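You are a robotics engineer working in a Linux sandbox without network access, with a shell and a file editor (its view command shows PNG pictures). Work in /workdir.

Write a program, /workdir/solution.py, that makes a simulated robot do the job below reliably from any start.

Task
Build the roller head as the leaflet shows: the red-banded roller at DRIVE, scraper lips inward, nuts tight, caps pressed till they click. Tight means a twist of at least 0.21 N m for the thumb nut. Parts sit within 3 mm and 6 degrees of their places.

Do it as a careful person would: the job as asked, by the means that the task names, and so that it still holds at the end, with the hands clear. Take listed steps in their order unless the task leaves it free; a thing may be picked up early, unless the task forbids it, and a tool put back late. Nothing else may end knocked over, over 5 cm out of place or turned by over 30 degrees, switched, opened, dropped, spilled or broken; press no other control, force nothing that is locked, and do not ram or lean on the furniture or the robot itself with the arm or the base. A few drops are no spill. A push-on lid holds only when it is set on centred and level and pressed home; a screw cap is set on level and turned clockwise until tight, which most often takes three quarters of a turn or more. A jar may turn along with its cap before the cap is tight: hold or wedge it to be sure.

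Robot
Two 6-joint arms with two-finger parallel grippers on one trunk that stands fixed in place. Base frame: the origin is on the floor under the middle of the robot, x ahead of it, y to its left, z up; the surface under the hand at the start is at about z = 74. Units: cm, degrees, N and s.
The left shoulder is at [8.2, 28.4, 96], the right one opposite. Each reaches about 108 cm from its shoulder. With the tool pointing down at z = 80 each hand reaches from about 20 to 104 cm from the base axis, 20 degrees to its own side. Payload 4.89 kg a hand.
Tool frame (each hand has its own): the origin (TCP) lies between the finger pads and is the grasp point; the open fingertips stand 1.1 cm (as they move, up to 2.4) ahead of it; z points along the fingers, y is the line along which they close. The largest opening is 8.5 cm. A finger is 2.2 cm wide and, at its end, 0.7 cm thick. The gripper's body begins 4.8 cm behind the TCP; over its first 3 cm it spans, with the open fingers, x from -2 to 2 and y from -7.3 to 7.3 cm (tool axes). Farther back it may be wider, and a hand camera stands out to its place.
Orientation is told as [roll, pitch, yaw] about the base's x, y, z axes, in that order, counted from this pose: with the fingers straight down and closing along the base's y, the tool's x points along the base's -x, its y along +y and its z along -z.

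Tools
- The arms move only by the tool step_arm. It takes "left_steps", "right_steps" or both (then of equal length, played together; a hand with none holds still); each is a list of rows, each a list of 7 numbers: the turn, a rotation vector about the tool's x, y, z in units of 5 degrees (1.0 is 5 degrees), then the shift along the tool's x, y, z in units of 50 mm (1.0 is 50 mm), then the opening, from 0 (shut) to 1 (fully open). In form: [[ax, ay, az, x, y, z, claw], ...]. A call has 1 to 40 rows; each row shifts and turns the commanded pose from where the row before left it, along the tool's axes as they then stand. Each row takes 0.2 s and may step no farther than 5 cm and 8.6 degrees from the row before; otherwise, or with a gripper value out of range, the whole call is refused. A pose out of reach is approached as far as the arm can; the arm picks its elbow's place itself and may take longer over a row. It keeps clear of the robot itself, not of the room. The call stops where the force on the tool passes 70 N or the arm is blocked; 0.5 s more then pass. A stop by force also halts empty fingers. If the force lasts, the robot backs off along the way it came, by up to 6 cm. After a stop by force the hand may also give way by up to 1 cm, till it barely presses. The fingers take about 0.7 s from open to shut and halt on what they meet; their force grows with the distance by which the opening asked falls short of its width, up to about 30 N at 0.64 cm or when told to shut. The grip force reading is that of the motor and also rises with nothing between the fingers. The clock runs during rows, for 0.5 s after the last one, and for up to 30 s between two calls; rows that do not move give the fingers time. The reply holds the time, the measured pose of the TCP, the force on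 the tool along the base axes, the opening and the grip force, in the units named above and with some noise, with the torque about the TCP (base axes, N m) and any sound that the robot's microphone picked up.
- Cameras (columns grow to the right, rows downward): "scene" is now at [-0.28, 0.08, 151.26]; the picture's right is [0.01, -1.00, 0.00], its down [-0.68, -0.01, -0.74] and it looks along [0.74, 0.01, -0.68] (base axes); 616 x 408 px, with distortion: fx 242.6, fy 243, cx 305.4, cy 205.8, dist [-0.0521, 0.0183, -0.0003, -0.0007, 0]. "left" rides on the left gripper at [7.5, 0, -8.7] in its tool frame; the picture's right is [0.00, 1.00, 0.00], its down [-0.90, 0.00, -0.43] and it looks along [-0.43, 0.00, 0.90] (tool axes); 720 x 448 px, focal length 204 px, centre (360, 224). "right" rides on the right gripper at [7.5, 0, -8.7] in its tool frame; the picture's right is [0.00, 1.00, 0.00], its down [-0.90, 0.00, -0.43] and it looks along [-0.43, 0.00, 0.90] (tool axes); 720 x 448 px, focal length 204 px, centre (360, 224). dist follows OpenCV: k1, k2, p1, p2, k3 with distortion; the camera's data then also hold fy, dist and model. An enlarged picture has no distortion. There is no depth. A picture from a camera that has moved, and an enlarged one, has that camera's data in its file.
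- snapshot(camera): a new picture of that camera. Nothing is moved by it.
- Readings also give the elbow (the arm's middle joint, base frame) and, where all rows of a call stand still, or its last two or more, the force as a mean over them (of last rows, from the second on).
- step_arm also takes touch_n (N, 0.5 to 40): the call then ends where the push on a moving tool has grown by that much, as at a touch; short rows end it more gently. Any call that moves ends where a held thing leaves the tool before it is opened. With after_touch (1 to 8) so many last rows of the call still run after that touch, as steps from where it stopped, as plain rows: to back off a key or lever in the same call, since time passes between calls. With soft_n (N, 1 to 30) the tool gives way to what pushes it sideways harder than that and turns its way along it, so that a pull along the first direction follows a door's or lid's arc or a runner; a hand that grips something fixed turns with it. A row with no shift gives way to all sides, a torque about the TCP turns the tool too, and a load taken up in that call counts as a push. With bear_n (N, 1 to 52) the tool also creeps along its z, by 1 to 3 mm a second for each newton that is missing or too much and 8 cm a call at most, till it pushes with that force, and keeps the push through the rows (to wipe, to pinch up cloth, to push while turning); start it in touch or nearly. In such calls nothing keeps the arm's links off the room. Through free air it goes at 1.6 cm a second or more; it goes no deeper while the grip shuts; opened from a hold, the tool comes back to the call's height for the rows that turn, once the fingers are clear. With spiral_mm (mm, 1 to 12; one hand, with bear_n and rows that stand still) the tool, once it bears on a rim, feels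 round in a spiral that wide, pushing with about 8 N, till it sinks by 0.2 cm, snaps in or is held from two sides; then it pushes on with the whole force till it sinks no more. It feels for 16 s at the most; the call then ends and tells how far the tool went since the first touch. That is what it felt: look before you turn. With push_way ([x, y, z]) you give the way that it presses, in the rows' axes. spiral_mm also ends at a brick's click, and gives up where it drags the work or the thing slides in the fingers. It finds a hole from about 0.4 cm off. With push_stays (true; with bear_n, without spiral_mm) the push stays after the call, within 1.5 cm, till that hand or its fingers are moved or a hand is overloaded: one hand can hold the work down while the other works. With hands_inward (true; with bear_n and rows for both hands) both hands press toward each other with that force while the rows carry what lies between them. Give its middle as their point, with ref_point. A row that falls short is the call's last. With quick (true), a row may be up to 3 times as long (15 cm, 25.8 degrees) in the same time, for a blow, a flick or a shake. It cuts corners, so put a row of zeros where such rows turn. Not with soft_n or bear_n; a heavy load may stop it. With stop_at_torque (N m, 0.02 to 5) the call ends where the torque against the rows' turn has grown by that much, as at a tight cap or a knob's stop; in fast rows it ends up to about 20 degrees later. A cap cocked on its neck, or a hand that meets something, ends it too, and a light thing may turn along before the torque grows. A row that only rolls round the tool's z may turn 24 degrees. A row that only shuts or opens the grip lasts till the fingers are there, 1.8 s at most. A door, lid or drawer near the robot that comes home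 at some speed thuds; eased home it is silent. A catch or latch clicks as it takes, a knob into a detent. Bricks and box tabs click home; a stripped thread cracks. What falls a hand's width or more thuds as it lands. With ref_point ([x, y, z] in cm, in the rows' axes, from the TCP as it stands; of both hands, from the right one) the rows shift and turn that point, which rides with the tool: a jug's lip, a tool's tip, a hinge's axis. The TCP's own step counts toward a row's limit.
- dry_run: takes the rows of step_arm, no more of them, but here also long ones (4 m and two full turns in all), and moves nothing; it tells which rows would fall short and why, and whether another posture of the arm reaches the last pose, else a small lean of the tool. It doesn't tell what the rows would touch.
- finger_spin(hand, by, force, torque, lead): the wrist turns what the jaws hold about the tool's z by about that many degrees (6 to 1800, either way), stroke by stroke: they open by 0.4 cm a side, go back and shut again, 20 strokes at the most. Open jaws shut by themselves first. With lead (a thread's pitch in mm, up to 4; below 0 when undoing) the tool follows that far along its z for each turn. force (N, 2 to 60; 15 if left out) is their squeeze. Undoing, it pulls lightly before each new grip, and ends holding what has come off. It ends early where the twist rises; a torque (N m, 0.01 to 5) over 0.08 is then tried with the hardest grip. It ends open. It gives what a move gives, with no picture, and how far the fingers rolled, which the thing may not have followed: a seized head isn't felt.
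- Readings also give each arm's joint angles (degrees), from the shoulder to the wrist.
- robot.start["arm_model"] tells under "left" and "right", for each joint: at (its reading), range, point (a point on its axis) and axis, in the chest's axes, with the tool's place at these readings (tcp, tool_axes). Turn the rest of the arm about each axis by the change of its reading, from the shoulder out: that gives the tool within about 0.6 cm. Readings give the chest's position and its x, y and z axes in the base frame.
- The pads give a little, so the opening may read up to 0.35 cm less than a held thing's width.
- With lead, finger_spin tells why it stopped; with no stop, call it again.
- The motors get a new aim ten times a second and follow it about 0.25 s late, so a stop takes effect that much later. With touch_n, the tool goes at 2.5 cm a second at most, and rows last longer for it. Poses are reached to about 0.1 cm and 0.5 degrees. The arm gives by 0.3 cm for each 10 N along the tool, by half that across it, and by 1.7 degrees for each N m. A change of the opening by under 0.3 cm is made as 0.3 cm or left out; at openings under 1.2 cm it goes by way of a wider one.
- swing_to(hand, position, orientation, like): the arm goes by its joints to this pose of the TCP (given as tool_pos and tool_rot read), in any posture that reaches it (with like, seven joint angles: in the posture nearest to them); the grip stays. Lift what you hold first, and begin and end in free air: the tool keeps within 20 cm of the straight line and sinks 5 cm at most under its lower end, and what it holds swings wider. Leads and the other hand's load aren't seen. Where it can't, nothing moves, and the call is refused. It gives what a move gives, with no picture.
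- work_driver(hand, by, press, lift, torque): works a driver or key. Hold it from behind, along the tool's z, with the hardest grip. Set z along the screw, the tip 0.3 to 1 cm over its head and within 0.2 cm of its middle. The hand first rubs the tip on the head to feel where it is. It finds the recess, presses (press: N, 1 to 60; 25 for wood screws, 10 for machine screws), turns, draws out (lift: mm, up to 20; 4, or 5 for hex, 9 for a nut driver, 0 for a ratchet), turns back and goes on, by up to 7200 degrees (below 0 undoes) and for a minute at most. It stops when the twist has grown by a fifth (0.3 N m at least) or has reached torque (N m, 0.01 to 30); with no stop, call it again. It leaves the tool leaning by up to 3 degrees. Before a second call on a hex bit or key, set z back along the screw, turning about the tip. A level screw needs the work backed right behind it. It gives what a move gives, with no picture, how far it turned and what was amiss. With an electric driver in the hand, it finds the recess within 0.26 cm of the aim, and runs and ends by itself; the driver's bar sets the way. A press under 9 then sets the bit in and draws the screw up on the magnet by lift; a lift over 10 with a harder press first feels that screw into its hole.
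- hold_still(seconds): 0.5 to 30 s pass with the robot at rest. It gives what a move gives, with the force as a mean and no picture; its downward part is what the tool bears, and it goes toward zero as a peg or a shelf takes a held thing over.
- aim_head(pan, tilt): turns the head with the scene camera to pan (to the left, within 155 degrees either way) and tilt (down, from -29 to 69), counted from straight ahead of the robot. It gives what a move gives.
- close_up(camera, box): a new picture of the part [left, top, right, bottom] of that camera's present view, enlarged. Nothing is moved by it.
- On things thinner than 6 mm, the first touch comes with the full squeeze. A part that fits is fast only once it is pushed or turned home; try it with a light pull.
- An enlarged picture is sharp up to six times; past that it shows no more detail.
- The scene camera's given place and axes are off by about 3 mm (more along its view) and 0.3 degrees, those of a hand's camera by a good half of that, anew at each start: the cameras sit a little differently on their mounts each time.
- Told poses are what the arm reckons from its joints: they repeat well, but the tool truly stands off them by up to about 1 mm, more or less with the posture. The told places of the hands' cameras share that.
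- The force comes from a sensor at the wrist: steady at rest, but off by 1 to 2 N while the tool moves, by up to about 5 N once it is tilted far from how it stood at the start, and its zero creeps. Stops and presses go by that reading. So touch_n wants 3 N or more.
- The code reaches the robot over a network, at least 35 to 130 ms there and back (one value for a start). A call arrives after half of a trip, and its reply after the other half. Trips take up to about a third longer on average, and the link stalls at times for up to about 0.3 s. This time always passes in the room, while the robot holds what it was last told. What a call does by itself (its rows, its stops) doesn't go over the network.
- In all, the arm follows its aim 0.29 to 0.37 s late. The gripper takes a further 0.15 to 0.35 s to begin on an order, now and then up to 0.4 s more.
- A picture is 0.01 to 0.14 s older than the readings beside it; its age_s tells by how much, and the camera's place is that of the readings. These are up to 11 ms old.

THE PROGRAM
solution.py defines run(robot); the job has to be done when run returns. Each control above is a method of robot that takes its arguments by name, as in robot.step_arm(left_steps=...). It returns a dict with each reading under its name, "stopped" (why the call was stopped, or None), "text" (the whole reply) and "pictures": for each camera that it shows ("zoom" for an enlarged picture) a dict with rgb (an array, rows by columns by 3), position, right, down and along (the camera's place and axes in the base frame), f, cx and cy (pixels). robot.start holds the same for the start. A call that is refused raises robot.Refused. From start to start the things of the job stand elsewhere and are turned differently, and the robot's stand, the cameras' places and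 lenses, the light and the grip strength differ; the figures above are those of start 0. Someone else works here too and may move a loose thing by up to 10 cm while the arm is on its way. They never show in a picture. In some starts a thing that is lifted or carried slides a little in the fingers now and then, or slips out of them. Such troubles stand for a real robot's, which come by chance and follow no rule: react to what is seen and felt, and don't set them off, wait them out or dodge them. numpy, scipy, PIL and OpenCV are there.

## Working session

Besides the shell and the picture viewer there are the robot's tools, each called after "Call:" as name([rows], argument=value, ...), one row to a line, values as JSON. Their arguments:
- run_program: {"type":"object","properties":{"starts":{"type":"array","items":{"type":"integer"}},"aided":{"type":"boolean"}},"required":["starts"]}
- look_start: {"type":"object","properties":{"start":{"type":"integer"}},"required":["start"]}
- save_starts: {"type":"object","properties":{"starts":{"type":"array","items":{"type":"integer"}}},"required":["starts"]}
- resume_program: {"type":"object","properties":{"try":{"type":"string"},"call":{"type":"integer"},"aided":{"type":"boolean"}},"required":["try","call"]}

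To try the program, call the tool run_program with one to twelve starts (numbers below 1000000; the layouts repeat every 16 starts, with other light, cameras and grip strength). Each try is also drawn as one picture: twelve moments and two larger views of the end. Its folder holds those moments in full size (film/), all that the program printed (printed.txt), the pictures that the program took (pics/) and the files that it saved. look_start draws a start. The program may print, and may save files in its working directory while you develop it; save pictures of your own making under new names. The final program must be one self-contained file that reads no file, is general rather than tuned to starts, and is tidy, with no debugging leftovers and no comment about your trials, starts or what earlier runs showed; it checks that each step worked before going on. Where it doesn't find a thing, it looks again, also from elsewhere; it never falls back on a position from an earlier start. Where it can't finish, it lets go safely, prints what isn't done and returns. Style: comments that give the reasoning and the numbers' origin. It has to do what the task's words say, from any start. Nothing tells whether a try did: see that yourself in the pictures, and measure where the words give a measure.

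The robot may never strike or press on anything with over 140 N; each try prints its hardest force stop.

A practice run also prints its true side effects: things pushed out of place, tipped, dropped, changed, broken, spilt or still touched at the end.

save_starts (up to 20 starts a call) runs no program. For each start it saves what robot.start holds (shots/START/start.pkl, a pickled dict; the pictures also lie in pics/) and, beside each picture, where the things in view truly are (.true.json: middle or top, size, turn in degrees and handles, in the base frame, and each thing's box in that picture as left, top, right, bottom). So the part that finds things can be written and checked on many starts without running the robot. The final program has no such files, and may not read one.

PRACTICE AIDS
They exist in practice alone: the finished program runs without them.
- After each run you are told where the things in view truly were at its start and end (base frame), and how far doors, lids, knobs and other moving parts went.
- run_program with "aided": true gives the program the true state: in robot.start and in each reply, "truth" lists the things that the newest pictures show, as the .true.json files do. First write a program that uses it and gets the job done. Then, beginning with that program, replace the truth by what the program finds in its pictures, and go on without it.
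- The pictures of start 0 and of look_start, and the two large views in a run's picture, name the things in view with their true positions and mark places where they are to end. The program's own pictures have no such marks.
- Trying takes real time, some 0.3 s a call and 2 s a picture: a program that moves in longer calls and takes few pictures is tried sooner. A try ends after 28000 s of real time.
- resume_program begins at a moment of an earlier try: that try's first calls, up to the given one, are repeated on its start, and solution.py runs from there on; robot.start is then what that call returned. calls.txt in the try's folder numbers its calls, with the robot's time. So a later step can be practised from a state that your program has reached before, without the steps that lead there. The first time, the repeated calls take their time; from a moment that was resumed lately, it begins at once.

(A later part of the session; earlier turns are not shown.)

```bash
cd /workdir; cat src/l_plan.py src/m_seats.py
```

```text
# ---------------------------------------------------------------------------
# Choosing a grasp that works at both ends of a move
# ---------------------------------------------------------------------------

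SPARE = 0.55  # how far each finger stands off a part before it shuts and after it opens


class Hold:
    """The tool's pose in a part's axes, with the width that it grips.

    The fingers come and go along the tool's z, and are clear of the part standoff cm back.
    """

    def __init__(self, kind, pose, width, cost=0.0):
        self.pose, self.width, self.cost = pose, width, cost
        self.opening = round(width + 2 * SPARE, 1)
        body = apply(inverse(pose), kind.skin)
        nearest = body[abs(body[:, 0]) < PAD + 1.5, 2].min()
        self.standoff = np.clip(fingertip(width) - nearest + 1.5, 3.5, 9.0)


def holds_on(kind, width, band, spots, facings=(np.eye(4),), cost=0.0, beside=(0,)):
    """Holds on two sides of a part, width apart, that it offers in a band of heights.

    The closing line runs near one of the spots, and the tool leans about it, which is how
    an arm gains reach.  beside tells where the pads are touched, left and right of a spot.
    """
    holds, tip, height = [], fingertip(width), band[1] - band[0]
    lines = np.array([[(x, y, z) for z in np.linspace(*band, 41)] for x in beside for y in (width / 2, -width / 2)])
    aside, depth = np.array(list(itertools.product(
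        (0, 0.4, -0.4, 0.75, -0.75), (*np.arange(-0.3, 0.75, 0.1), 1.0, 1.4, 2.0)))).T
    slides = np.array([shift(x, 0, z - tip) for x, z in zip(aside, depth)])
    tips = np.array([(x, y, tip, 0) for x in (-PAD, PAD) for y in (-width / 2, width / 2)])
    shut, spread = hand_balls(round(width + 0.4, 1)), hand_balls(round(width + 2 * SPARE, 1))
    coming = np.concatenate([spread - [0, 0, back, 0] for back in (1.5, 3, 5, 7)])
    either_end = kind.same[:, 2, 2].min() < 0
    for spot, facing, lean in itertools.product(spots, facings, range(-90, 91, 10) if either_end else range(-180, 180, 10)):
        upright, base = shift(*spot[:2], 0) @ turn(Z, bearing(facing[:3, 0])), shift(spot) @ facing @ turn(Y, lean) @ DOWN
        x, _, z = np.moveaxis(apply(inverse(base) @ upright, lines) - slides[:, None, None, :3, 3], -1, 0)
        # How much of the shortest line of contact is on the pads; more than their width is no gain.
        covered = ((abs(x) < PAD - 0.1) & (z < tip - 0.03) & (z > tip - 3.6)).mean(2).min(1) * height / min(height, 2 * PAD)
        costs = cost + 8 * np.maximum(0.85 - covered, 0) ** 2 + 0.6 * abs(aside) + 0.3 * np.maximum(0.7 - depth, 0)
        # A dearer hold is worth keeping only if its tips stay farther from some floor.
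        poses, shallowest = base @ slides, np.full(3, np.inf)
        reaches = (carried(inverse(upright) @ poses, tips)[..., :3] * np.sign((inverse(upright) @ base)[:3, 2].round(3))).max(1)
        for index in np.argsort(costs):
            if covered[index] > 0.27 and (reaches[index] < shallowest - 0.07).any():
                balls = carried(poses[index, None], np.concatenate([shut, coming]))[0]
                if (kind.shape.distance(balls[:, :3]) - balls[:, 3] > np.where(balls[:, 3] > 0, 0.4, 0.1)).all():
                    holds.append(Hold(kind, poses[index], width, costs[index]))
                    shallowest = np.minimum(shallowest, reaches[index])
    return holds


@functools.lru_cache(maxsize=None)
def holds_of(kind):
    """All holds of a kind, but for those that its symmetry gives."""
    if kind in (DRIVE, IDLE):
        return (holds_on(kind, 1.2, (10.6, SQUARE_FOOT), [11.6 * Z])
                + holds_on(kind, 5.0, (1.7, 10.5), [z * Z for z in (6.5, 8.0, 9.3)], cost=1.0))
    if kind is SCRAPER:
        return (holds_on(kind, 2.0, (0, 9.6), [z * Z for z in (6.0, 8.2)], spins(360, 180))
                + holds_on(kind, 3.76, (0, 9.6), [(0.88, 0, 8.6)], [turn(Z, 90), turn(Z, -90)], 3.0))
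    if kind is PLATE:  # a skew grip bites on two opposite edges; it serves only to gain reach
        spots = [(x, 0, 0.5) for x in (0, 2.6, -2.6, 7.3, -7.3)]
        return [hold for skew in (0, 8, -8, 12, -12, 15, -15) for hold in holds_on(
            kind, 5.4, (0, 1.0), spots, [turn(X, skew)], abs(skew) / 2, (-0.3, 0.3))]
    if kind is GEAR:  # best with each pad on two teeth, so that it cannot rock
        return (holds_on(kind, 5.75, (0, 1.0), [0.5 * Z], [turn(Z, TOOTH / 2) @ spin for spin in spins(90, TOOTH)],
                         beside=(-0.55, 0.55))
                + holds_on(kind, 5.8, (0, 1.0), [0.5 * Z], spins(90, TOOTH), 3.0))
    if kind is SPROCKET:
        return holds_on(kind, 2.4, (0.4, 1.35), [0.9 * Z], spins(90, 15))
    if kind is BUSH:
        return holds_on(kind, 2.6, (1.0, 1.8), [1.4 * Z])
    if kind is NUT:
        return holds_on(kind, 2.8, (0.5, 1.5), [1.0 * Z])
    return holds_on(kind, 1.8, (0, 1.2), [0.6 * Z])


def crowding(gaps):
    """What it costs to pass so near some things (the first axis); infinite at a touch."""
    return np.where(gaps > 0.07, (0.25 / (np.maximum(gaps, 0) + 0.15)) ** 2, np.inf).sum(0)


class Berth:
    """One end of a move: an arm at a part's pose, which the part leaves or joins from rise cm above.

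    There is a row for each hold, and a column for each of the part's symmetries and each height
    from which it may be let drop if the fingers lack room.  twists are turns about the upright
    that must stay possible there.  strain is what the posture costs.
    The neighbours take far longer to reckon with: bounds counts in only the fingertips,
    and best() the whole hand and arm.
    """

    STEEPEST = 62  # the tool's lean from upright at which the wrist nears the table

    def __init__(self, arm, thing, holds, pose, rise, drops=(0,), twists=(), grace=0.0):
        kind, self.without, self.grace = thing.kind, [thing], grace
        self.arm, self.holds, self.pose, self.rise = arm, holds, pose, rise
        self.drops = np.repeat(drops, len(kind.same))
        self.twists = [turn_about(pose[:3, 3], Z, twist) for twist in twists]
        self.tools = np.tile(pose @ kind.same, (len(drops), 1, 1)) @ np.array([hold.pose for hold in holds])[:, None]
        self.tools[..., 2, 3] += self.drops
        self.strain = np.full(self.tools.shape[:2], np.inf)
        lean = np.degrees(np.arccos(np.clip(-self.tools[..., 2, 2], -1, 1)))
        index = np.nonzero(lean < self.STEEPEST)
        tools, backs = self.tools[index], np.array([hold.standoff for hold in holds])[index[0]]
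        joints = arm.linkage.joints([tools, self.backed(tools, backs), self.lifted(tools, rise - self.drops[index[1]]),
                                     *(twist @ tools for twist in self.twists)])
        # Near a limit there would be no room left to correct the aim.
        limits = 3 * (ramp(joints[..., 2], 42, 14) ** 2 + ramp(abs(joints[..., 5]), 140, 171) ** 2
                      + ramp(abs(joints[..., 4] - 90), 45, 68) ** 2).max(0)
        # Weight beside the grip pries a part round between the pads.
        lever = np.linalg.norm((self.backed(tools, -1.5)[:, :3, 3] - apply(pose, kind.middle))[:, :2], axis=1)
        costs = limits + (lean[index] / 30) ** 2 + (lever / 3) ** 2 + abs(joints[0, :, 5]) / 600
        costs += (self.drops[index[1]] > 0) * (3 + self.drops[index[1]])
        self.strain[index] = np.where(arm.linkage.usable(joints).all(0), costs, np.inf)

    @staticmethod
    def backed(tools, backs):
        tools = tools.copy()
        tools[..., :3, 3] -= np.asarray(backs)[..., None] * tools[..., :3, 2]
        return tools

    @staticmethod
    def lifted(tools, rises):
        tools = tools.copy()
        tools[..., 2, 3] += rises
        return tools

    def bounds(self):
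        bounds, widths = self.strain.copy(), np.array([round(hold.width, 1) for hold in self.holds])
        for width in np.unique(widths):
            index = np.isfinite(bounds) & (widths == width)[:, None]
            tips = hand_balls(width)[hand_balls(width)[:, 2] == fingertip(width)]
            if index.any():
                bounds[index] += crowding(self.arm.bench.gaps(carried(self.tools[index], tips), self.without) + self.grace)
        return bounds

    def best(self, index, limit=np.inf):
        """The least cost under limit with which a hold can be used here, and the column for it."""
        hold, best, order = self.holds[index], (np.inf, None), np.argsort(self.bounds[index])
        for some in (order[:2], order[2:7], order[7:]):
            some = some[self.bounds[index, some] < min(limit, best[0])]
            if not len(some):
                break
            tools = self.tools[index, some]
            path = [self.backed(tools, back) for back in np.linspace(0, hold.standoff, 4)]
            path += [self.lifted(tools, share * (self.rise - self.drops[some])) for share in (0, 0.5, 1)]
            path += [twist @ tools for twist in self.twists]
            openings = np.repeat([hold.opening] * 4 + [round(hold.width, 1)] * 3 + [hold.opening] * len(self.twists), len(some))
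            gaps = self.arm.gaps(np.concatenate(path), openings, without=self.without)
            costs = self.strain[index, some] + crowding(gaps.reshape(len(gaps), len(path), -1).min(1) + self.grace)
            if costs.min() < best[0]:
                best = costs.min(), some[costs.argmin()]
        return best


class Move:
    """The cheapest hold with which one arm takes a part from one berth to another."""

    def __init__(self, start, end, extra=0.0, seat=None):
        self.start, self.end, self.seat = start, end, seat
        self.arm, self.thing = start.arm, start.without[0]
        self.costs = extra + np.array([hold.cost for hold in start.holds])
        self.least = (self.costs + start.strain.min(1) + end.strain.min(1)).min()
        self.cost, self.hold, self.pick = np.inf, None, None

    def solve(self, limit=np.inf):
        if self.least >= limit:
            return self.cost
        starts = self.start.bounds.min(1)
        bounds = self.costs + starts + self.end.bounds.min(1)
        for index in np.argsort(bounds):
            limit = min(limit, self.cost - 0.1)
            if bounds[index] >= limit:
                break
            there, _ = self.end.best(index, limit - self.costs[index] - starts[index])
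            here, column = self.start.best(index, limit - self.costs[index] - there) if there < limit else (np.inf, None)
            if self.costs[index] + there + here < self.cost:
                self.cost, self.hold = self.costs[index] + there + here, self.start.holds[index]
                self.pick = self.start.tools[index, column]
        return self.cost


def cheapest(moves, limit=np.inf):
    best = None
    for move in sorted(moves, key=lambda move: move.least):
        if move.solve(limit) < limit:
            best, limit = move, move.cost
    return best


class Planner:
    """Finds the next move that brings a part to its seat, or nearer to being put there."""

    LIFT = 3.0  # frees a part from the mats' rings and pegs
    DETOUR = 6.0  # the cost of setting a part down on the way and taking it anew

    def __init__(self, bench, arms):
        self.bench, self.arms = bench, arms

    def berths(self, thing, pose, rise=LIFT, drops=(0,), twists=()):
        return [Berth(arm, thing, holds_of(thing.kind), pose, rise, drops, twists) for arm in self.arms]

    def free_places(self, thing, rest):
        """Poses on level ground well clear of all else: near each arm, and between them."""
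        bench, kind = self.bench, thing.kind
        pose = rest @ shift(-kind.middle)
        hull = apply(pose, kind.hull)
        ends, poses = np.array([hull.min(0) - 1, hull.max(0) + 1]), []
        for spot in itertools.product(np.arange(62, 96, 2.5), np.arange(-50, 51, 2.5), [0]):
            floors = [bench.floor(BUSH, end) for end in ends + spot]  # a bush rests on no rails
            if floors[0] == floors[1] and min(map(bench.inside, ends + spot)) > 3:
                poses.append(shift(spot + (floors[0] - hull[:, 2].min()) * Z) @ pose)
        # From 3 cm over the footprint nothing is nearer than the floor, if the place is free.
        footprint = np.unique(np.round(apply(pose, kind.skin)[:, :2]), axis=0)
        balls = np.array([[*pose[:2, 3], pose[2, 3] + 3, 0] for pose in np.array(poses) @ inverse(pose) @ shift(hull[:, 2].min() * Z)])
        poses = np.array(poses)[bench.gaps(balls[:, None] + np.pad(footprint, ((0, 0), (0, 2))), [thing]).min(0) > 2.6]
        left, right = (np.linalg.norm(poses[:, :3, 3] - arm.linkage.base, axis=1) for arm in self.arms)
        measures = (np.maximum(left, right), left + 0.5 * right, right + 0.5 * left, left, right) if len(poses) else ()
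        return poses[sorted({far.argmin() for far in measures})]

    def landing(self, arm, places, seat=None):
        """Among (pose, cost) pairs, the best pose for the load as it is held, and its drop onto it."""
        thing, best = arm.load, (np.inf, None, None)
        terms = (seat.rise, seat.drops, seat.twists) if seat else (self.LIFT, self.drops(thing.kind), ())
        for pose, extra in places:
            berth = Berth(arm, thing, [arm.hold], pose, *terms, grace=0.15)
            cost, column = berth.best(0, best[0] - extra)
            if cost + extra < best[0]:
                drop = berth.drops[column]
                best = cost + extra, shift(-drop * Z) @ berth.tools[0, column] @ arm.grasp, drop
        if best[1] is None:
            raise Trouble(f"the {thing.kind.name} sits badly in the fingers")
        return best[1:]

    @staticmethod
    def drops(kind):
        """From how high a part may be let go onto level ground."""
        return 0, 1.0 if kind is PLATE else 0.4

    def refuges(self, arm):
        """Where a load can be got rid of: whence it came, upright or lying elsewhere, or just as it hangs."""
        thing = arm.load
        rests = [(spin @ rest, cost) for spin in spins(360, 45)
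                 for rest, cost in ((np.eye(4), 2 + self.wobble(thing.kind)), (turn(Y, 90) @ turn(Z, 90), 6))]
        rests.append((placed(thing.pose, 0), 30))
        return [(arm.origin, 0)] + [(pose, cost) for rest, cost in rests for pose in self.free_places(thing, rest)]

    @staticmethod
    def wobble(kind):
        """The cost of standing a part up; a roller would balance on a foot 1 cm wide."""
        return 6.0 * (kind in (DRIVE, IDLE))

    def pressing(self, thing, point, opening, rise):
        """An arm and a tool pose that put the lowest edge of the fingertips on a point."""
        best = (np.inf, None)
        for arm, lean, aside in itertools.product(self.arms, range(0, 41, 5), (0, 30, -30, 60, -60, 90, -90)):
            facing = turn(Z, bearing(point - arm.linkage.base) + aside) @ turn(Y, -lean) @ DOWN
            tool = shift(point) @ facing @ shift(-PAD * (lean > 0), 0, -fingertip(opening))
            way = np.array([shift(height * Z) @ tool for height in (0, rise)])
            if arm.reaches(way).all():
                cost = lean / 10 + abs(aside) / 90 + 1.5 * arm.parked + crowding(arm.gaps(way, opening, [thing]).min(1))
                best = min(best, (cost, (arm, tool)), key=lambda pair: pair[0])
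        if best[1] is None:
            raise Trouble(f"no way to press on the {thing.kind.name}")
        return best[1]

    def stroke(self, nut, seat):
        """The arm and hold that turn a nut farthest at a time, and the bearings that they pass."""
        bearings, best = np.arange(360, -360, -8), (-np.inf, None)
        for arm, hold in itertools.product(self.arms, holds_of(NUT)):
            lean = angle_between(hold.pose[:3, 2], -Z)
            merit = -3 * lean - 100 * hold.cost - 20 * arm.parked
            if lean > 45 or merit + 240 < best[0]:
                continue
            tools = shift(seat.pose()[:3, 3]) @ np.array(spins(-360, -8)) @ hold.pose
            high = shift(seat.depth * Z) @ tools
            joints = arm.linkage.joints([tools, high, Berth.backed(high, hold.standoff)])
            free = (arm.linkage.usable(joints) & (joints[..., 2] > 22)).all(0)
            if free.any():
                free[free] = arm.gaps(tools[free], hold.opening, [nut]).min(0) > 0.25
            for is_free, run in itertools.groupby(zip(np.tile(free, 2), bearings), key=lambda pair: pair[0]):
                run = [angle for _, angle in run][:31]
                if is_free and len(run) > 4 and merit + run[0] - run[-1] > best[0]:
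                    best = merit + run[0] - run[-1], (arm, hold, np.array(run))
        if best[1] is None:
            raise Trouble("no room to turn the nut")
        return best[1]

    def next_move(self, things, seats):
        # Parts near the frame go first: they get harder to reach as it is built up.
        apart = [np.linalg.norm(thing.middle - self.bench.frame.middle) / 5 for thing in things]
        starts = {thing: self.berths(thing, thing.pose) for thing in things}
        ends = {(thing, seat): self.berths(thing, seat.pose(), seat.rise, seat.drops, seat.twists) for thing in things for seat in seats}
        extra = dict(zip(things, np.minimum(apart - min(apart), 4)))
        best = cheapest([Move(*pair, extra[thing], seat) for thing, seat in ends for pair in zip(starts[thing], ends[thing, seat])])
        limit = (best.cost if best else 80) - self.DETOUR
        for thing in things if limit > 4 else ():
            detour, cost = self.detour(thing, starts[thing], [end for seat in seats for end in ends[thing, seat]], limit - extra[thing])
            if detour:
                best, limit = detour, cost + extra[thing]
        if not best:
            raise Trouble(f"no way to take the {things[0].kind.name}")
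        return best

    def detour(self, thing, starts, ends, limit):
        """The first leg of the cheapest way by a free place, and the cost of the whole way."""
        kind, best, ways = thing.kind, None, []
        rests = spins({PLATE: 180, SCRAPER: 360}.get(kind, 30), 30)
        if thing.tilt > 45:  # it may have to be laid down once more, pointing another way
            rests += [spin @ turn(Y, 90) @ turn(Z, 90) for spin in spins(360, 45)]
        for rest in rests:
            upright = rest[2, 2] > 0.5
            wobbly = upright * self.wobble(kind)
            for pose in self.free_places(thing, rest):
                stops = self.berths(thing, pose, drops=self.drops(kind))
                legs = [[Move(*pair, wobbly) for pair in zip(starts, stops)],
                        [Move(*pair) for pair in zip(itertools.cycle(self.berths(thing, pose)), ends)]]
                # A stop that leads to no seat may still bring the part nearer to upright.
                blind = 30 + 10 * (not upright) if thing.tilt > (45 if upright else 135) else np.inf
                ways.append((min(move.least for move in legs[0]) + min(blind, *(move.least for move in legs[1])), blind, legs))
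        for least, blind, legs in sorted(ways, key=lambda way: way[0]):
            first = least < limit - 1 and cheapest(legs[0], limit)
            if first:
                second = cheapest(legs[1], limit - first.cost)
                cost = first.cost + (second.cost if second else blind)
                if cost < limit:
                    best, limit = first, cost
        return best, limit


# ---------------------------------------------------------------------------
# The leaflet
# ---------------------------------------------------------------------------

class Seat:
    """Where a part belongs: its underside at x and z in the frame, entered from above top."""

    HOVER = 1.2

    def __init__(self, bench, kind, x, z, top, yaw=0.0):
        self.bench, self.kind, self.x, self.z, self.yaw = bench, kind, x, z, yaw
        self.depth, self.rise = top - z, top - z + self.HOVER
        self.drops = {SCRAPER: (0, 2.6), PLATE: (0, 1.0), RED_CAP: (0, 0.6), GREEN_CAP: (0, 0.6)}.get(kind, (0,))  # these slide down by themselves
        self.twists = {NUT: (-32, -64), GEAR: (-12, 12)}.get(kind, ())  # to start the thread, or to mesh
        self.part, self.clicked, self.done = None, False, False

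    @property
    def name(self):
        return f"{self.kind.name}" + (f" at the {'DRIVE' if self.x > 0 else 'IDLE'} end" if self.x else "")

    @property
    def shaft(self):
        """The roller whose upper end this part goes onto, if any."""
        if abs(self.x) == AXLE and self.z >= SHOULDER:
            return self.bench.all(DRIVE if self.x > 0 else IDLE)[0]
        return None

    def pose(self):
        frame = self.bench.frame.pose
        if self.shaft:
            return self.shaft.pose @ shift(0, 0, self.z - ROLLER_FOOT)
        return frame @ shift(self.x, 0, self.z) @ turn(Z, self.yaw)


def leaflet(bench):
    """The leaflet's steps 2 to 10, each a list of seats that may be filled in any order."""
    seat = functools.partial(Seat, bench)
    rollers = {AXLE: DRIVE, -AXLE: IDLE}
    pins = {x: ROLLER_FOOT + kind.hull[:, 2].max() for x, kind in rollers.items()}
    squares = ROLLER_FOOT + SQUARE_FOOT
    return [[seat(BUSH, x, BASE_TOP - 1, BASE_TOP) for x in rollers],
            [seat(kind, x, ROLLER_FOOT, BASE_TOP + 0.8) for x, kind in rollers.items()],
            [seat(SCRAPER, x, BASE_TOP, STUD_TOP, yaw) for x, yaw in ((POST, 180), (-POST, 0))],
            [seat(PLATE, 0, SHOULDER, pins[AXLE])],
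            [seat(BUSH, x, SHOULDER, pins[x]) for x in rollers],
            [seat(NUT, x, PLATE_TOP, STUD_TOP) for x in (POST, -POST)],
            # The drive shaft's square is the longer, which leaves room to turn its gear into mesh.
            [seat(GEAR, -AXLE, squares, pins[-AXLE])],
            [seat(GEAR, AXLE, squares, pins[AXLE])],
            [seat(SPROCKET, AXLE, squares + 1.4, pins[AXLE])],
            [seat(RED_CAP, AXLE, pins[AXLE] - 1, pins[AXLE])],
            [seat(GREEN_CAP, -AXLE, pins[-AXLE] - 1, pins[-AXLE])]]
```

```bash
cd /workdir; cat src/n_work.py src/k_eyes.py
```

```text
# ---------------------------------------------------------------------------
# Handling the parts
# ---------------------------------------------------------------------------

def following(kind, old, new):
    """The least move that takes a part from one pose to the like of another."""
    if len(kind.same) > 4:  # round, so its turn about its own axis means nothing
        axes = turn_onto(old[:3, 2], new[:3, 2])
        return shift(apply(new, kind.middle)) @ axes @ shift(-apply(old, kind.middle))
    return min(new @ kind.same, key=lambda pose: gap(pose, old)[1]) @ inverse(old)


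class Fitter:
    """Builds the roller head."""

    GIVE = 0.015  # cm that the arm yields sideways to each newton

    def __init__(self, robot):
        self.link, self.bench = Link(robot), Bench()
        self.arms = [Arm(self.link, hand, self.bench) for hand in HANDS]
        self.eyes = Eyes(self.link, self.bench, self.arms)
        self.planner = Planner(self.bench, self.arms)
        self.steps = leaflet(self.bench)

    # ----- taking a part -----

    def pick(self, move):
        arm, thing, hold, planned = move.arm, move.thing, move.hold, move.thing.pose
        back = shift(0, 0, -hold.standoff)
        self.eyes.make_way(arm)
        arm.open_to(hold.opening + 2, wait=False)
        arm.travel(move.pick @ back)
        # Anything may have been moved meanwhile, the part or what lies round it.
        self.eyes.glance(arm, thing.middle)
        if thing not in self.bench.things:
            raise Trouble(f"the {thing.kind.name} is no longer where it was")
        fit = self.eyes.measure(thing, [arm.look(thing.hull(), 0.5)], 0.15, stiffness([0.2, 0.2, 0.05], 1))
        thing.pose = fit.pose
        tool = following(thing.kind, planned, thing.pose) @ move.pick
        distance, angle = gap(tool, move.pick)
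        if distance > 1 or angle > 6 or arm.gaps(between(tool @ back, tool, 1), hold.opening, [thing]).min() < -0.08:
            LOG("  replan", distance, angle)
            return False
        arm.open_to(hold.opening, wait=False)
        arm.settle(tool @ back)
        arm.line(tool, 0.5, touch_n=6)
        arm.wait(2)
        LOG("  at", difference(arm.pose, tool) * [10, 10, 10, 1, 1, 1])
        if gap(arm.pose, tool)[0] < 0.3:
            arm.open_to(0)
        LOG("  gripped", arm.opening, hold.width, arm.force, self.link.reply[f"{arm.hand}_grip_force"])
        if not -0.5 < arm.opening - hold.width < 0.3:
            thing.inspected = False
            arm.withdraw(hold)
            raise Trouble(f"the fingers missed the {thing.kind.name}")
        arm.take(thing)
        lifted = shift(Planner.LIFT * Z) @ arm.aim
        if not arm.follow(between(arm.aim, lifted, 0.5) + [lifted] * 3, touch_n=15):
            raise Trouble(f"the {thing.kind.name} did not come up")
        self.check_grasp(arm)
        return True

    def check_grasp(self, arm):
        """Measures how the part really sits in the fingers."""
        thing = arm.load
        fit = self.eyes.measure(thing, [arm.look(thing.hull(), 0.5)], 0.3, stiffness(0.3, 3))
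        if fit.score < 0.55:
            # Between flat pads it can only have slid along them or swung about the closing line.
            pads, view = arm.pose @ shift(0, 0, fingertip(arm.opening) - 0.8), arm.look(thing.hull(), 2)
            guesses = [pads @ shift(x, 0, z) @ turn(Y, swing) @ inverse(pads) @ thing.pose
                       for x, z, swing in itertools.product((0, -0.7, 0.7), (0, -0.7, 0.7), range(-45, 46, 15))]
            guesses = [Fit(thing.kind.shape, guess, [view], 0.35, stiffness(0.4, 8), 200).pose for guess in guesses]
            guess = max([fit.pose] + guesses, key=lambda pose: view.agreement(thing.kind.shape, pose))
            fit = Fit(thing.kind.shape, guess, [view], 0.1, stiffness(0.2, 3))
            LOG("    regrasp", fit.score, difference(fit.pose, thing.pose))
        if fit.score < 0.4:
            raise Trouble(f"the {thing.kind.name} has shifted in the fingers")
        thing.pose, arm.grasp = fit.pose, inverse(arm.pose) @ fit.pose

    # ----- putting it down -----

    def put_down(self, arm, places):
        """Sets the load down on the handiest of some (pose, cost) pairs."""
        thing = arm.load
        goal, drop = self.planner.landing(arm, places)
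        arm.travel(shift(Planner.LIFT * Z) @ goal @ inverse(arm.grasp))
        with contextlib.suppress(Trouble):  # if it cannot be seen, the touch still finds the floor
            self.check_grasp(arm)
        tool = shift(drop * Z) @ goal @ inverse(arm.grasp)
        arm.settle(shift((Planner.LIFT - drop) * Z) @ tool)
        arm.line(shift(-0.15 * (drop == 0) * Z) @ tool, 0.2, touch_n=4)
        arm.wait(2)
        LOG("  put down", drop, difference(arm.pose, tool) * [10, 10, 10, 1, 1, 1], arm.force)
        arm.withdraw(arm.hold)
        thing.pose, thing.inspected = goal, False

    def line_up(self, arm, seat, hover):
        """Measures a seat with the camera that also measures the grasp, so that errors cancel."""
        bench = self.bench
        mouth = apply(seat.pose(), np.concatenate([0.7 * circle(8) + (seat.depth - down) * Z for down in (0, 1.5)]))
        arm.travel(self.eyes.peephole(arm, hover, mouth))
        self.check_grasp(arm)
        near, wide = arm.look(mouth, 1.5), arm.look(bench.frame.hull())
        fit = self.eyes.measure(bench.frame, [near, wide], 0.2, stiffness(0.08, 0.15))
        if fit.score < 0.4:
            bench.frame.inspected = False
            raise Trouble("the frame has moved")
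        bench.move_frame(fit.pose)
        if seat.shaft:  # it may turn and lean, but stays in its lower bush
            seat.shaft.pose = self.eyes.measure(seat.shaft, [near], 0.1, stiffness(0.02, [0.3, 0.3, 5])).pose

    def fit(self, arm, seat):
        """Takes the load to its seat and lets go of it there."""
        thing, heard = arm.load, len(self.link.sounds)
        for _ in range(3):
            goal, drop = self.planner.landing(arm, [(seat.pose(), 0)], seat)
            above = shift(seat.rise * Z)
            self.line_up(arm, seat, above @ goal @ inverse(arm.grasp))
            goal = following(thing.kind, goal, seat.pose()) @ goal
            arm.travel(above @ goal @ inverse(arm.grasp))
            for _ in range(3):  # till it no longer slides in the fingers
                before = arm.grasp
                self.check_grasp(arm)
                arm.settle(above @ goal @ inverse(arm.grasp))
                if gap(before, arm.grasp)[0] < 0.15:
                    break
            hover, hold = arm.aim, arm.hold
            with contextlib.suppress(Dropped):  # by now it may well have dropped into place
                if not self.insert(arm, seat, goal, drop):
                    arm.line(placed(arm.aim, [*arm.aim[:2, 3], hover[2, 3]]), 0.5)
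                    self.check_grasp(arm)
                    continue
            landed = thing.pose
            arm.withdraw(hold)
            seat.part, thing.built = thing, True
            thing.pose = following(thing.kind, landed, seat.pose()) @ landed if seat.kind is not GEAR else placed(landed, goal[:3, 3])
            seat.clicked = "snap" in self.link.sounds[heard:]
            self.check_seat(arm, seat)
            return
        raise Trouble(f"the {seat.name} would not go on")

    def insert(self, arm, seat, goal, drop):
        """Brings the load down from over its seat; False if it will not go."""
        if seat.kind is NUT:  # it meets the thread 0.9 cm short of the plate, and must catch it
            if not self.lower(arm, shift(0.95 * Z) @ goal):
                return False
            arm.follow([turn_about(goal[:3, 3], Z, -angle) @ arm.aim for angle in range(8, 65, 8)])
            return True
        mates = [gear for gear in self.bench.all(GEAR) if gear.built]
        if seat.kind is GEAR and mates:  # on its square but over the other gear, turn teeth to gaps
            if not self.lower(arm, shift(1.7 * Z) @ goal):
                return False
            line = bearing(mates[0].middle - goal[:3, 3])
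            phase = 2 * line + TOOTH / 2 - bearing(mates[0].pose[:3, 0]) - bearing(goal[:3, 0])
            twist = turn_about(goal[:3, 3], Z, wrap(phase, TOOTH))
            LOG("  mesh", wrap(phase, TOOTH))
            arm.line(twist @ arm.aim, swing=3)
            arm.wait(3)
            seat.shaft.pose = twist @ seat.shaft.pose
        return self.lower(arm, shift(drop * Z) @ goal)

    def lower(self, arm, goal):
        """Goes straight down till the load is at a pose's height; False if it stays on a rim."""
        level, free, searches = (goal @ inverse(arm.grasp))[2, 3], arm.force, 0
        for _ in range(12):
            # Aiming 0.3 cm too deep presses it home with about 7 N.
            arm.line(placed(arm.aim, [*arm.aim[:2, 3], level - 0.3]), 0.25, touch_n=7)
            arm.wait(3)
            felt, short = arm.force - free, arm.pose[2, 3] - level
            LOG("  lowered", difference(arm.pose @ arm.grasp, goal) * [10, 10, 10, 1, 1, 1], felt, arm.torque, bool(self.link.reply["stopped"]))
            if short < 0.22:
                return True
            if np.linalg.norm(felt[:2]) > 2.5:  # its guide pulls it aside: give way
                arm.line(shift(self.GIVE * felt * [1, 1, 0]) @ arm.aim)
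                arm.wait(2)
            elif searches < 4:
                self.search(arm, searches)
                searches += 1
            else:
                break
        return False

    def search(self, arm, attempt):
        """Feels for the way in, with the load bearing lightly on something."""
        height = arm.pose[2, 3]
        LOG("  SEARCH", attempt)
        if attempt == 0:  # a firmer push, for a part that only rubs
            arm.line(shift(-0.45 * Z) @ arm.aim, 0.15)
        elif arm.load.kind in (GEAR, SPROCKET) and attempt != 2:  # corners of a square, or teeth
            pressed = shift(-0.15 * Z) @ arm.aim
            for angle in (2, 4, -2, -4, -6, 6, 8, -8, 0):
                arm.follow([turn_about(arm.load.pose[:3, 3], Z, angle * attempt ** 0.5 * 0.5) @ pressed] * 3)
                if arm.pose[2, 3] < height - 0.12:
                    break
        else:
            arm.follow([arm.aim] * 2, bear_n=10, spiral_mm=2 + attempt, push_way=(-arm.pose[2, :3]).tolist())
            LOG("   ", self.link.reply["stopped"], [l for l in self.link.reply["text"].split("\n") if not l.startswith(('left', 'right', 't:', 'chest', 'head', 'stopped'))])

    def check_seat(self, arm, seat):
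        """Looks whether a part is in its seat, and how far it has yet to go down."""
        thing, view = seat.part, arm.look(apply(seat.pose(), seat.kind.hull), 1.0)
        seated, fits = placed(thing.pose, seat.pose()[:3, 3]), []
        for height in np.arange(0.8 * (seat.kind is NUT), seat.depth + 0.5, 0.5):
            thing.pose = shift(height * Z) @ seated
            fits.append(self.eyes.measure(thing, [view], 0.25, stiffness([0.1, 0.1, 0.25], 3)))
            if fits[-1].score > 0.6:
                break
        fit = max(fits, key=lambda fit: fit.score)
        off = fit.pose[:3, 3] - seated[:3, 3]
        if fit.score < 0.35 or np.linalg.norm(off[:2]) > 0.3 or angle_between(fit.pose[:3, 2], seated[:3, 2]) > 6:
            thing.built, thing.inspected, seat.part = False, False, None
            raise Trouble(f"the {seat.name} is not in its place")
        thing.pose = fit.pose if seat.kind in (GEAR, NUT) or off[2] > 0.25 else seated
        seat.done = off[2] < 0.25 and seat.kind is not NUT and (seat.clicked or seat.kind not in CAPS)
        LOG("  seat", seat.name, off * 10, seat.done)

    # ----- making it fast -----

    def press(self, seat):
        """Presses a part home with the fingertips: shut on a cap, else astride its shaft or stud."""
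        thing, heard = seat.part, len(self.link.sounds)
        opening = 0.0 if seat.kind in (*CAPS, PLATE) else 1.4
        top = apply(seat.pose(), Z * {DRIVE: 10.6, IDLE: 10.6}.get(seat.kind, seat.kind.hull[:, 2].max()))
        rise = max(thing.pose[2, 3] - seat.pose()[2, 3], seat.depth) + 1.5
        arm, tool = self.planner.pressing(thing, top, opening, rise)
        self.eyes.make_way(arm)
        arm.open_to(opening)
        arm.travel(shift(rise * Z) @ tool)
        arm.settle(shift(rise * Z) @ tool)
        for force in (15, 32) if seat.kind in CAPS else (15,):  # push fits take 30 N at the most
            arm.line(shift(-1.6 * Z) @ tool, 0.15, touch_n=force)
            LOG("  pressed", difference(arm.pose, tool)[:3] * 10, arm.force, self.link.sounds[heard:])
            seat.clicked = "snap" in self.link.sounds[heard:]
            if seat.clicked:
                break
        arm.line(shift(rise * Z) @ tool, 1.0)
        arm.open_to(5)
        self.check_seat(arm, seat)
        if not seat.done:
            raise Trouble(f"the {seat.name} did not go home")

    def tighten(self, seat):
        """Runs a nut down stroke by stroke, about its own axis however the tool has to lean."""
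        nut = seat.part
        arm, hold, bearings = self.planner.stroke(nut, seat)
        LOG("STROKES", arm.hand, angle_between(hold.pose[:3, 2], -Z), hold.cost, bearings[[0, -1]])

        def tool(angle):
            return shift(nut.pose[:3, 3]) @ turn(Z, angle) @ hold.pose

        def measure(spread):
            fit = self.eyes.measure(nut, [arm.look(nut.hull(), 0.5)], 0.2, stiffness(spread, 0.5))
            nut.pose = placed(nut.pose, fit.pose[:3, 3])
            return fit.score > 0.3

        def twist():
            """N m about the nut's axis, counted from the readings with open fingers."""
            lever = (arm.pose[:3, 3] - nut.pose[:3, 3]) / 100
            return (arm.torque - torque + np.cross(lever, arm.force - force))[2]

        self.eyes.make_way(arm)
        arm.open_to(hold.opening, wait=False)
        arm.travel(tool(bearings[0]) @ shift(0, 0, -hold.standoff))
        if not measure(0.1):
            self.check_seat(arm, seat)
        arm.settle(tool(bearings[0]) @ shift(0, 0, -hold.standoff))
        arm.line(tool(bearings[0]), 0.5, touch_n=6)
        snug, twists = False, [0, 0]
        for _ in range(int(3600 / np.ptp(bearings)) + 6):  # it takes about six turns
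            arm.wait(2)
            force, torque = arm.force, arm.torque
            arm.open_to(0)
            if abs(arm.opening - hold.width) > 0.4:
                break
            if snug:
                # A torque stop comes late and then turns back, so the last degrees go step by step.
                for reached in np.arange(bearings[0], bearings[-1], -2)[1:14]:
                    arm.follow([tool(reached)] * 3)
                    twists.append(twist())
                    if twists[-1] > self.TWIST:
                        break
                LOG("  twists", np.array(twists[-13:]))
                snug = max(twists[-13:]) > 0.1
            else:
                snug = not arm.follow([shift(PITCH * (angle - bearings[0]) / 360 * Z) @ tool(angle)
                                       for angle in bearings], stop_at_torque=0.12)
                reached = min(bearings, key=lambda angle: gap(tool(angle), arm.aim)[1])
                arm.wait(3)
            held = arm.force
            arm.open_to(hold.opening)
            if twists[-1] > self.TWIST or len(twists) > 50:
                break
            arm.wait(2)
            LOG("  stroke", snug, bearings[0] - reached, "force", held - arm.force, "high", round(nut.pose[2, 3] - seat.pose()[2, 3], 2))
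            # The sideways pull tells how far the axis was missed; half of that is made good.
            nut.pose = shift(self.GIVE / 2 * (held - arm.force) * [1, 1, 0] + PITCH * (reached - bearings[0]) / 360 * Z) @ nut.pose
            arm.follow([tool(angle) for angle in bearings[::-1] if angle > reached] + [tool(bearings[0])] * 3)
            if not measure([0.002, 0.002, 0.1]):
                break
            arm.line(tool(bearings[0]))
        arm.withdraw(hold)
        LOG("  tight", sorted(twists)[-3:], nut.pose[2, 3] - seat.pose()[2, 3])
        seat.done = sorted(twists)[-2] > 0.25 and nut.pose[2, 3] - seat.pose()[2, 3] < 0.3
        if not seat.done:
            raise Trouble(f"the {seat.name} is not tight")

    TWIST = 0.34  # N m: well over the 0.21 asked for, and about what the pads can give

    # ----- the whole job -----

    def advance(self, seats, attempt):
        """Does the next thing that these seats of one step call for."""
        started = [seat for seat in seats if seat.part]
        if started:
            (self.tighten if started[0].kind is NUT else self.press)(started[0])
            return
        kind = seats[0].kind
        things = self.eyes.find(kind)
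        move = self.planner.next_move(things, [seat for seat in seats if seat.kind is kind])
        if not move.thing.inspected:
            self.eyes.inspect(apply(move.thing.pose, kind.core), [move.thing], attempt)
            if not move.thing.inspected and move.thing in self.bench.things:
                self.bench.things.remove(move.thing)  # it did not show from near
            return
        LOG("MOVE", kind.name, move.arm.hand, move.seat and move.seat.name, round(move.cost, 1), "lean", round(angle_between(move.pick[:3, 2], -Z)))
        if self.pick(move):
            if move.seat:
                self.fit(move.arm, move.seat)
            else:
                self.put_down(move.arm, [(move.end.pose, 0)])

    def recover(self):
        """Frees the hands and takes them out of the way."""
        for arm in self.arms:
            with contextlib.suppress(Dropped):
                arm.escape()
                if arm.load:
                    self.put_down(arm, self.planner.refuges(arm))
            arm.park()

    def work(self, seats):
        """Keeps at one step till it is done; False if it will not be."""
        patience, failed = 16, False
        for attempt in range(40):
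            try:
                if failed:
                    self.recover()
                    self.eyes.survey()
                if not self.eyes.find(FRAME)[0].inspected:
                    self.eyes.calibrate()
                failed = False
                self.arms[0].wait(1); CHECKPOINT(self)  # DEV
                self.advance([seat for seat in seats if not seat.done], attempt)
            except Trouble as trouble:
                LOG("TROUBLE", trouble)
                print(f"Trouble: {trouble}.")
                patience, failed = patience - trouble.weight, True
            if patience <= 0 or all(seat.done for seat in seats):
                break
        return all(seat.done for seat in seats)

    def build(self):
        for seats in self.steps:  # each rests on the one before, so a failed step ends the job
            if not all(seat.done for seat in seats) and not self.work(seats):
                break
        for _ in range(3):
            with contextlib.suppress(Trouble):
                self.recover()
                break
        undone = [seat.name for seats in self.steps for seat in seats if not seat.done]
        print(f"Not done: {', '.join(undone)}." if undone else "The roller head is built.")


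def run(robot):
    if fitter := RESUMED(): return fitter.build()  # DEV
    Fitter(robot).build()

class Eyes:
    """Decides where to look, and keeps the bench true to what the cameras show."""

    # Corners of all that can lie within the arms' reach, low at the front and tall at the back.
    SPAN = [(x, y, z) for x, z in ((54, TABLE), (114, TABLE + 19)) for y in (-68, 68)]

    def __init__(self, link, bench, arms):
        self.bench, self.arms, self.head = bench, arms, Head(link)

    def make_way(self, arm=None):
        """Only one arm is ever over the table, so the two cannot meet."""
        for other in self.arms:
            if other is not arm:
                other.park()

    def survey(self):
        """Looks over the whole table from the head."""
        self.make_way()
        bench, finder = self.bench, Finder(self.head.look(self.SPAN), self.bench)
        if bench.outline is None:
            bench.outline = finder.table_outline()
            finder.search_mats()
        if bench.all(FRAME):
            finder.review_frame()
        for kind in (LEAFLET, FRAME):
            finder.search(kind)
        finder.update(near=False)

    def calibrate(self):
        """Finds how each hand camera sits on its mount, from four sides of the frame."""
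        bench, frame = self.bench, self.bench.frame
        from_head, views = frame.pose, []
        for arm in self.arms:
            self.make_way(arm)
            out = unit((frame.middle - arm.linkage.base) * [1, 1, 0])
            rows, misses = [], []
            for roll, tilt in ((-150, 0), (-50, 15), (50, 0), (150, 15)):
                facing = turn(Z, bearing(out)) @ turn(Y, -tilt) @ turn(Z, roll) @ DOWN
                arm.travel(arm.raised(placed(facing, frame.pose[:3, 3] - 8 * out), 24))
                views.append(arm.look(frame.hull()))
                if not rows:
                    reference = frame.pose
                fit = self.measure(frame, views[-1:], 0.3 if len(views) > 1 else 1.0, stiffness(1, 2))
                if fit.score < 0.4:
                    raise Trouble("the frame is not where the head saw it")
                bench.move_frame(fit.pose)
                # A camera that truly sits off by some change shows the frame off by its opposite.
                axes, lever = views[-1].pose[:3, :3], np.radians(fit.pose[:3, 3] - views[-1].eye)
                effect = np.block([[axes, np.cross(axes.T, lever).T], [0 * axes, axes]])
                rows.append(np.c_[-effect, np.eye(6)])
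                misses.append(difference(fit.pose, reference))
            # The mounts are good to 0.15 cm (more along the view) and 0.2 degrees, and the frame stands on the table.
            belief = np.diag(1 / np.r_[0.15, 0.15, 0.35, [0.2] * 3, 3, 3, 0.08, 0.05, 0.05, 3] ** 2)
            level = placed(turn(Z, bearing(reference[:3, 0])), [*reference[:2, 3], bench.height])
            pull, noise = belief @ np.r_[np.zeros(6), difference(level, reference)], stiffness(0.015, 0.05)
            change = np.linalg.solve(belief + sum(row.T @ noise @ row for row in rows),
                                     pull + sum(row.T @ noise @ miss for row, miss in zip(rows, misses)))
            LOG("lens", change, "residual", np.abs([miss - row @ change for row, miss in zip(rows, misses)]).max(0))
            arm.lens = arm.lens @ nudged(np.eye(4), change[:6])
            bench.move_frame(nudged(reference, change[6:]))
        frame.inspected = True
        # What the head got wrong about the frame, it got wrong about everything.
        error = shift((frame.pose - from_head)[:3, 3] * [1, 1, 0])
        self.head.error = error @ self.head.error
        for thing in bench.things:
            if not thing.inspected:
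                thing.pose = error @ thing.pose
        if not any(thing.built for thing in bench.things):
            self.read_labels(views)

    def read_labels(self, views):
        """Turns the frame's x toward DRIVE, the one word on its base that is printed in red."""
        frame, redness = self.bench.frame, {}
        patch = np.array([(x, y, 0) for x in np.arange(-1.6, 1.6, 0.05) for y in np.arange(-0.7, 0.7, 0.05)])
        for end, side in itertools.product((1, -1), repeat=2):
            points = apply(frame.pose, patch + [end * AXLE, side * 3.3, BASE_TOP])
            tones = [np.log(sample(view.rgb, view.project(points)) + 6.0) @ [1, -1, 0]
                     for view in views if view.shows(points).all()]
            redness[end, side] = np.median([np.quantile(tone, 0.95) - np.median(tone) for tone in tones] or 0)
        LOG("labels", redness)
        if max(redness, key=redness.get)[0] < 0:
            frame.pose = frame.pose @ turn(Z, 180)

    def viewpoints(self, points, without=()):
        """(arm, pose) pairs from which a hand camera sees these points, the handiest first."""
        middle, found = points.mean(0), []
        distance = 11 + points[:, 2].max() - middle[2]
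        blockers = [thing for thing in self.bench.things if thing not in without and thing.kind not in FIXTURES
                    and np.linalg.norm(thing.middle - middle) < 18]
        angles = np.array(list(itertools.product((0, 15, 30, 45), (0, 90, -90, 155, -155), (0, 5))))
        for arm in self.arms:
            out = shift(middle) @ turn(Z, bearing(middle - arm.linkage.base))
            poses = np.array([out @ turn(Y, -tilt) @ turn(Z, roll) @ DOWN @ shift(0, 0, -distance - more)
                              for tilt, roll, more in angles])
            costs = abs(angles) @ [1 / 25, 1 / 150, 1 / 5] + 1.5 * arm.parked
            usable = arm.reaches(poses)
            for pose, cost, room in zip(poses[usable], costs[usable], arm.room(poses[usable]) if usable.any() else ()):
                eye, hidden = (pose @ arm.lens)[:3, 3], np.zeros(len(points), bool)
                for thing in blockers:
                    back = inverse(thing.pose)
                    hidden |= thing.kind.shape.hides(apply(back, points), apply(back, eye))
                if room > 1.5:
                    found.append((cost + 8 * hidden.mean(), arm, pose))
        return [(arm, pose) for _, arm, pose in sorted(found, key=lambda entry: entry[0])]

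    def peephole(self, arm, hover, points):
        """A pose near hover from which the camera sees these points past the fingers and their load."""
        offsets = np.array([Z * 0, *(far * way + Z for far in (2.5, 5, 7.5) for way in circle(8))])
        poses, merits = np.array([shift(offset) @ hover for offset in offsets]), []
        for pose, offset in zip(poses, offsets):
            view = arm.view(pose)
            view.blockers.append((arm.load.kind.shape, pose @ arm.grasp))
            merits.append(view.shows(points, 30).mean() - 0.03 * np.linalg.norm(offset))
        usable = arm.reaches(poses) & (arm.room(poses) > 1.0)
        return poses[np.where(usable, merits, -1).argmax()]

    def glance(self, arm, point):
        """Checks and looks for loose parts round a point, from where the hand is."""
        Finder(arm.look(point[None], 11), self.bench).update(near=True)

    def measure(self, thing, views, slack, belief):
        """Fits one thing in close-ups, leaving out what others hide."""
        others = [(other.kind.shape, other.pose) for other in self.bench.things
                  if other is not thing and other.kind not in FIXTURES
                  and np.linalg.norm(other.middle - thing.middle) < other.kind.radius + thing.kind.radius + 8]
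        views = [View(view.rgb, view.pose, view.focal, view.centre, view.blockers + others) for view in views]
        fit = Fit(thing.kind.shape, thing.pose, views, slack, belief)
        LOG(f"    measure {thing.kind.name} score {fit.score:.2f} share {fit.share:.2f} mm/deg", difference(fit.pose, thing.pose) * [10, 10, 10, 1, 1, 1])
        return fit

    def inspect(self, points, without=(), attempt=0):
        """Looks at some points from near; each further attempt does so from another side."""
        chosen = []
        for arm, pose in self.viewpoints(points, without):
            if all(gap(pose, other)[1] > 60 for _, other in chosen):
                chosen.append((arm, pose))
        if chosen:
            arm, pose = chosen[attempt % len(chosen)]
            self.make_way(arm)
            arm.open_to(FULL_OPENING, wait=False)
            arm.travel(pose)
            self.glance(arm, points.mean(0))

    def hunt(self, kind):
        """Searches with the hand cameras: behind all that is tall, round the frame, then everywhere."""
        bench, eye = self.bench, (self.head.error @ self.head.told)[:3, 3]
        tops = [thing.middle for thing in bench.things
                if thing.kind not in FIXTURES and not thing.built and np.ptp(thing.hull()[:, 2]) > 4]
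        places = [eye + (top - eye) * (eye[2] - bench.height) / (eye[2] - top[2]) for top in tops]
        for frame in bench.all(FRAME):
            places += list(apply(frame.pose, [(x, y, 0) for x in (-7, 7) for y in (-7, 7)]))
        places += [np.array([x, y, bench.height]) for x in (68, 85, 102) for y in range(-50, 51, 20)]
        for place in places:
            if self.at_hand(kind):
                return
            if bench.inside(place) > 0:
                self.inspect(place + 3 * circle(8) + 1.5 * Z)

    def at_hand(self, kind):
        return [thing for thing in self.bench.all(kind) if not thing.built]

    def find(self, kind):
        """The unused things of a kind; if none is known, they are looked for from far and near."""
        if not self.at_hand(kind):
            self.survey()
            self.hunt(kind)
        if not self.at_hand(kind):
            raise Missing(f"no {kind.name} is to be seen")
        return self.at_hand(kind)
```

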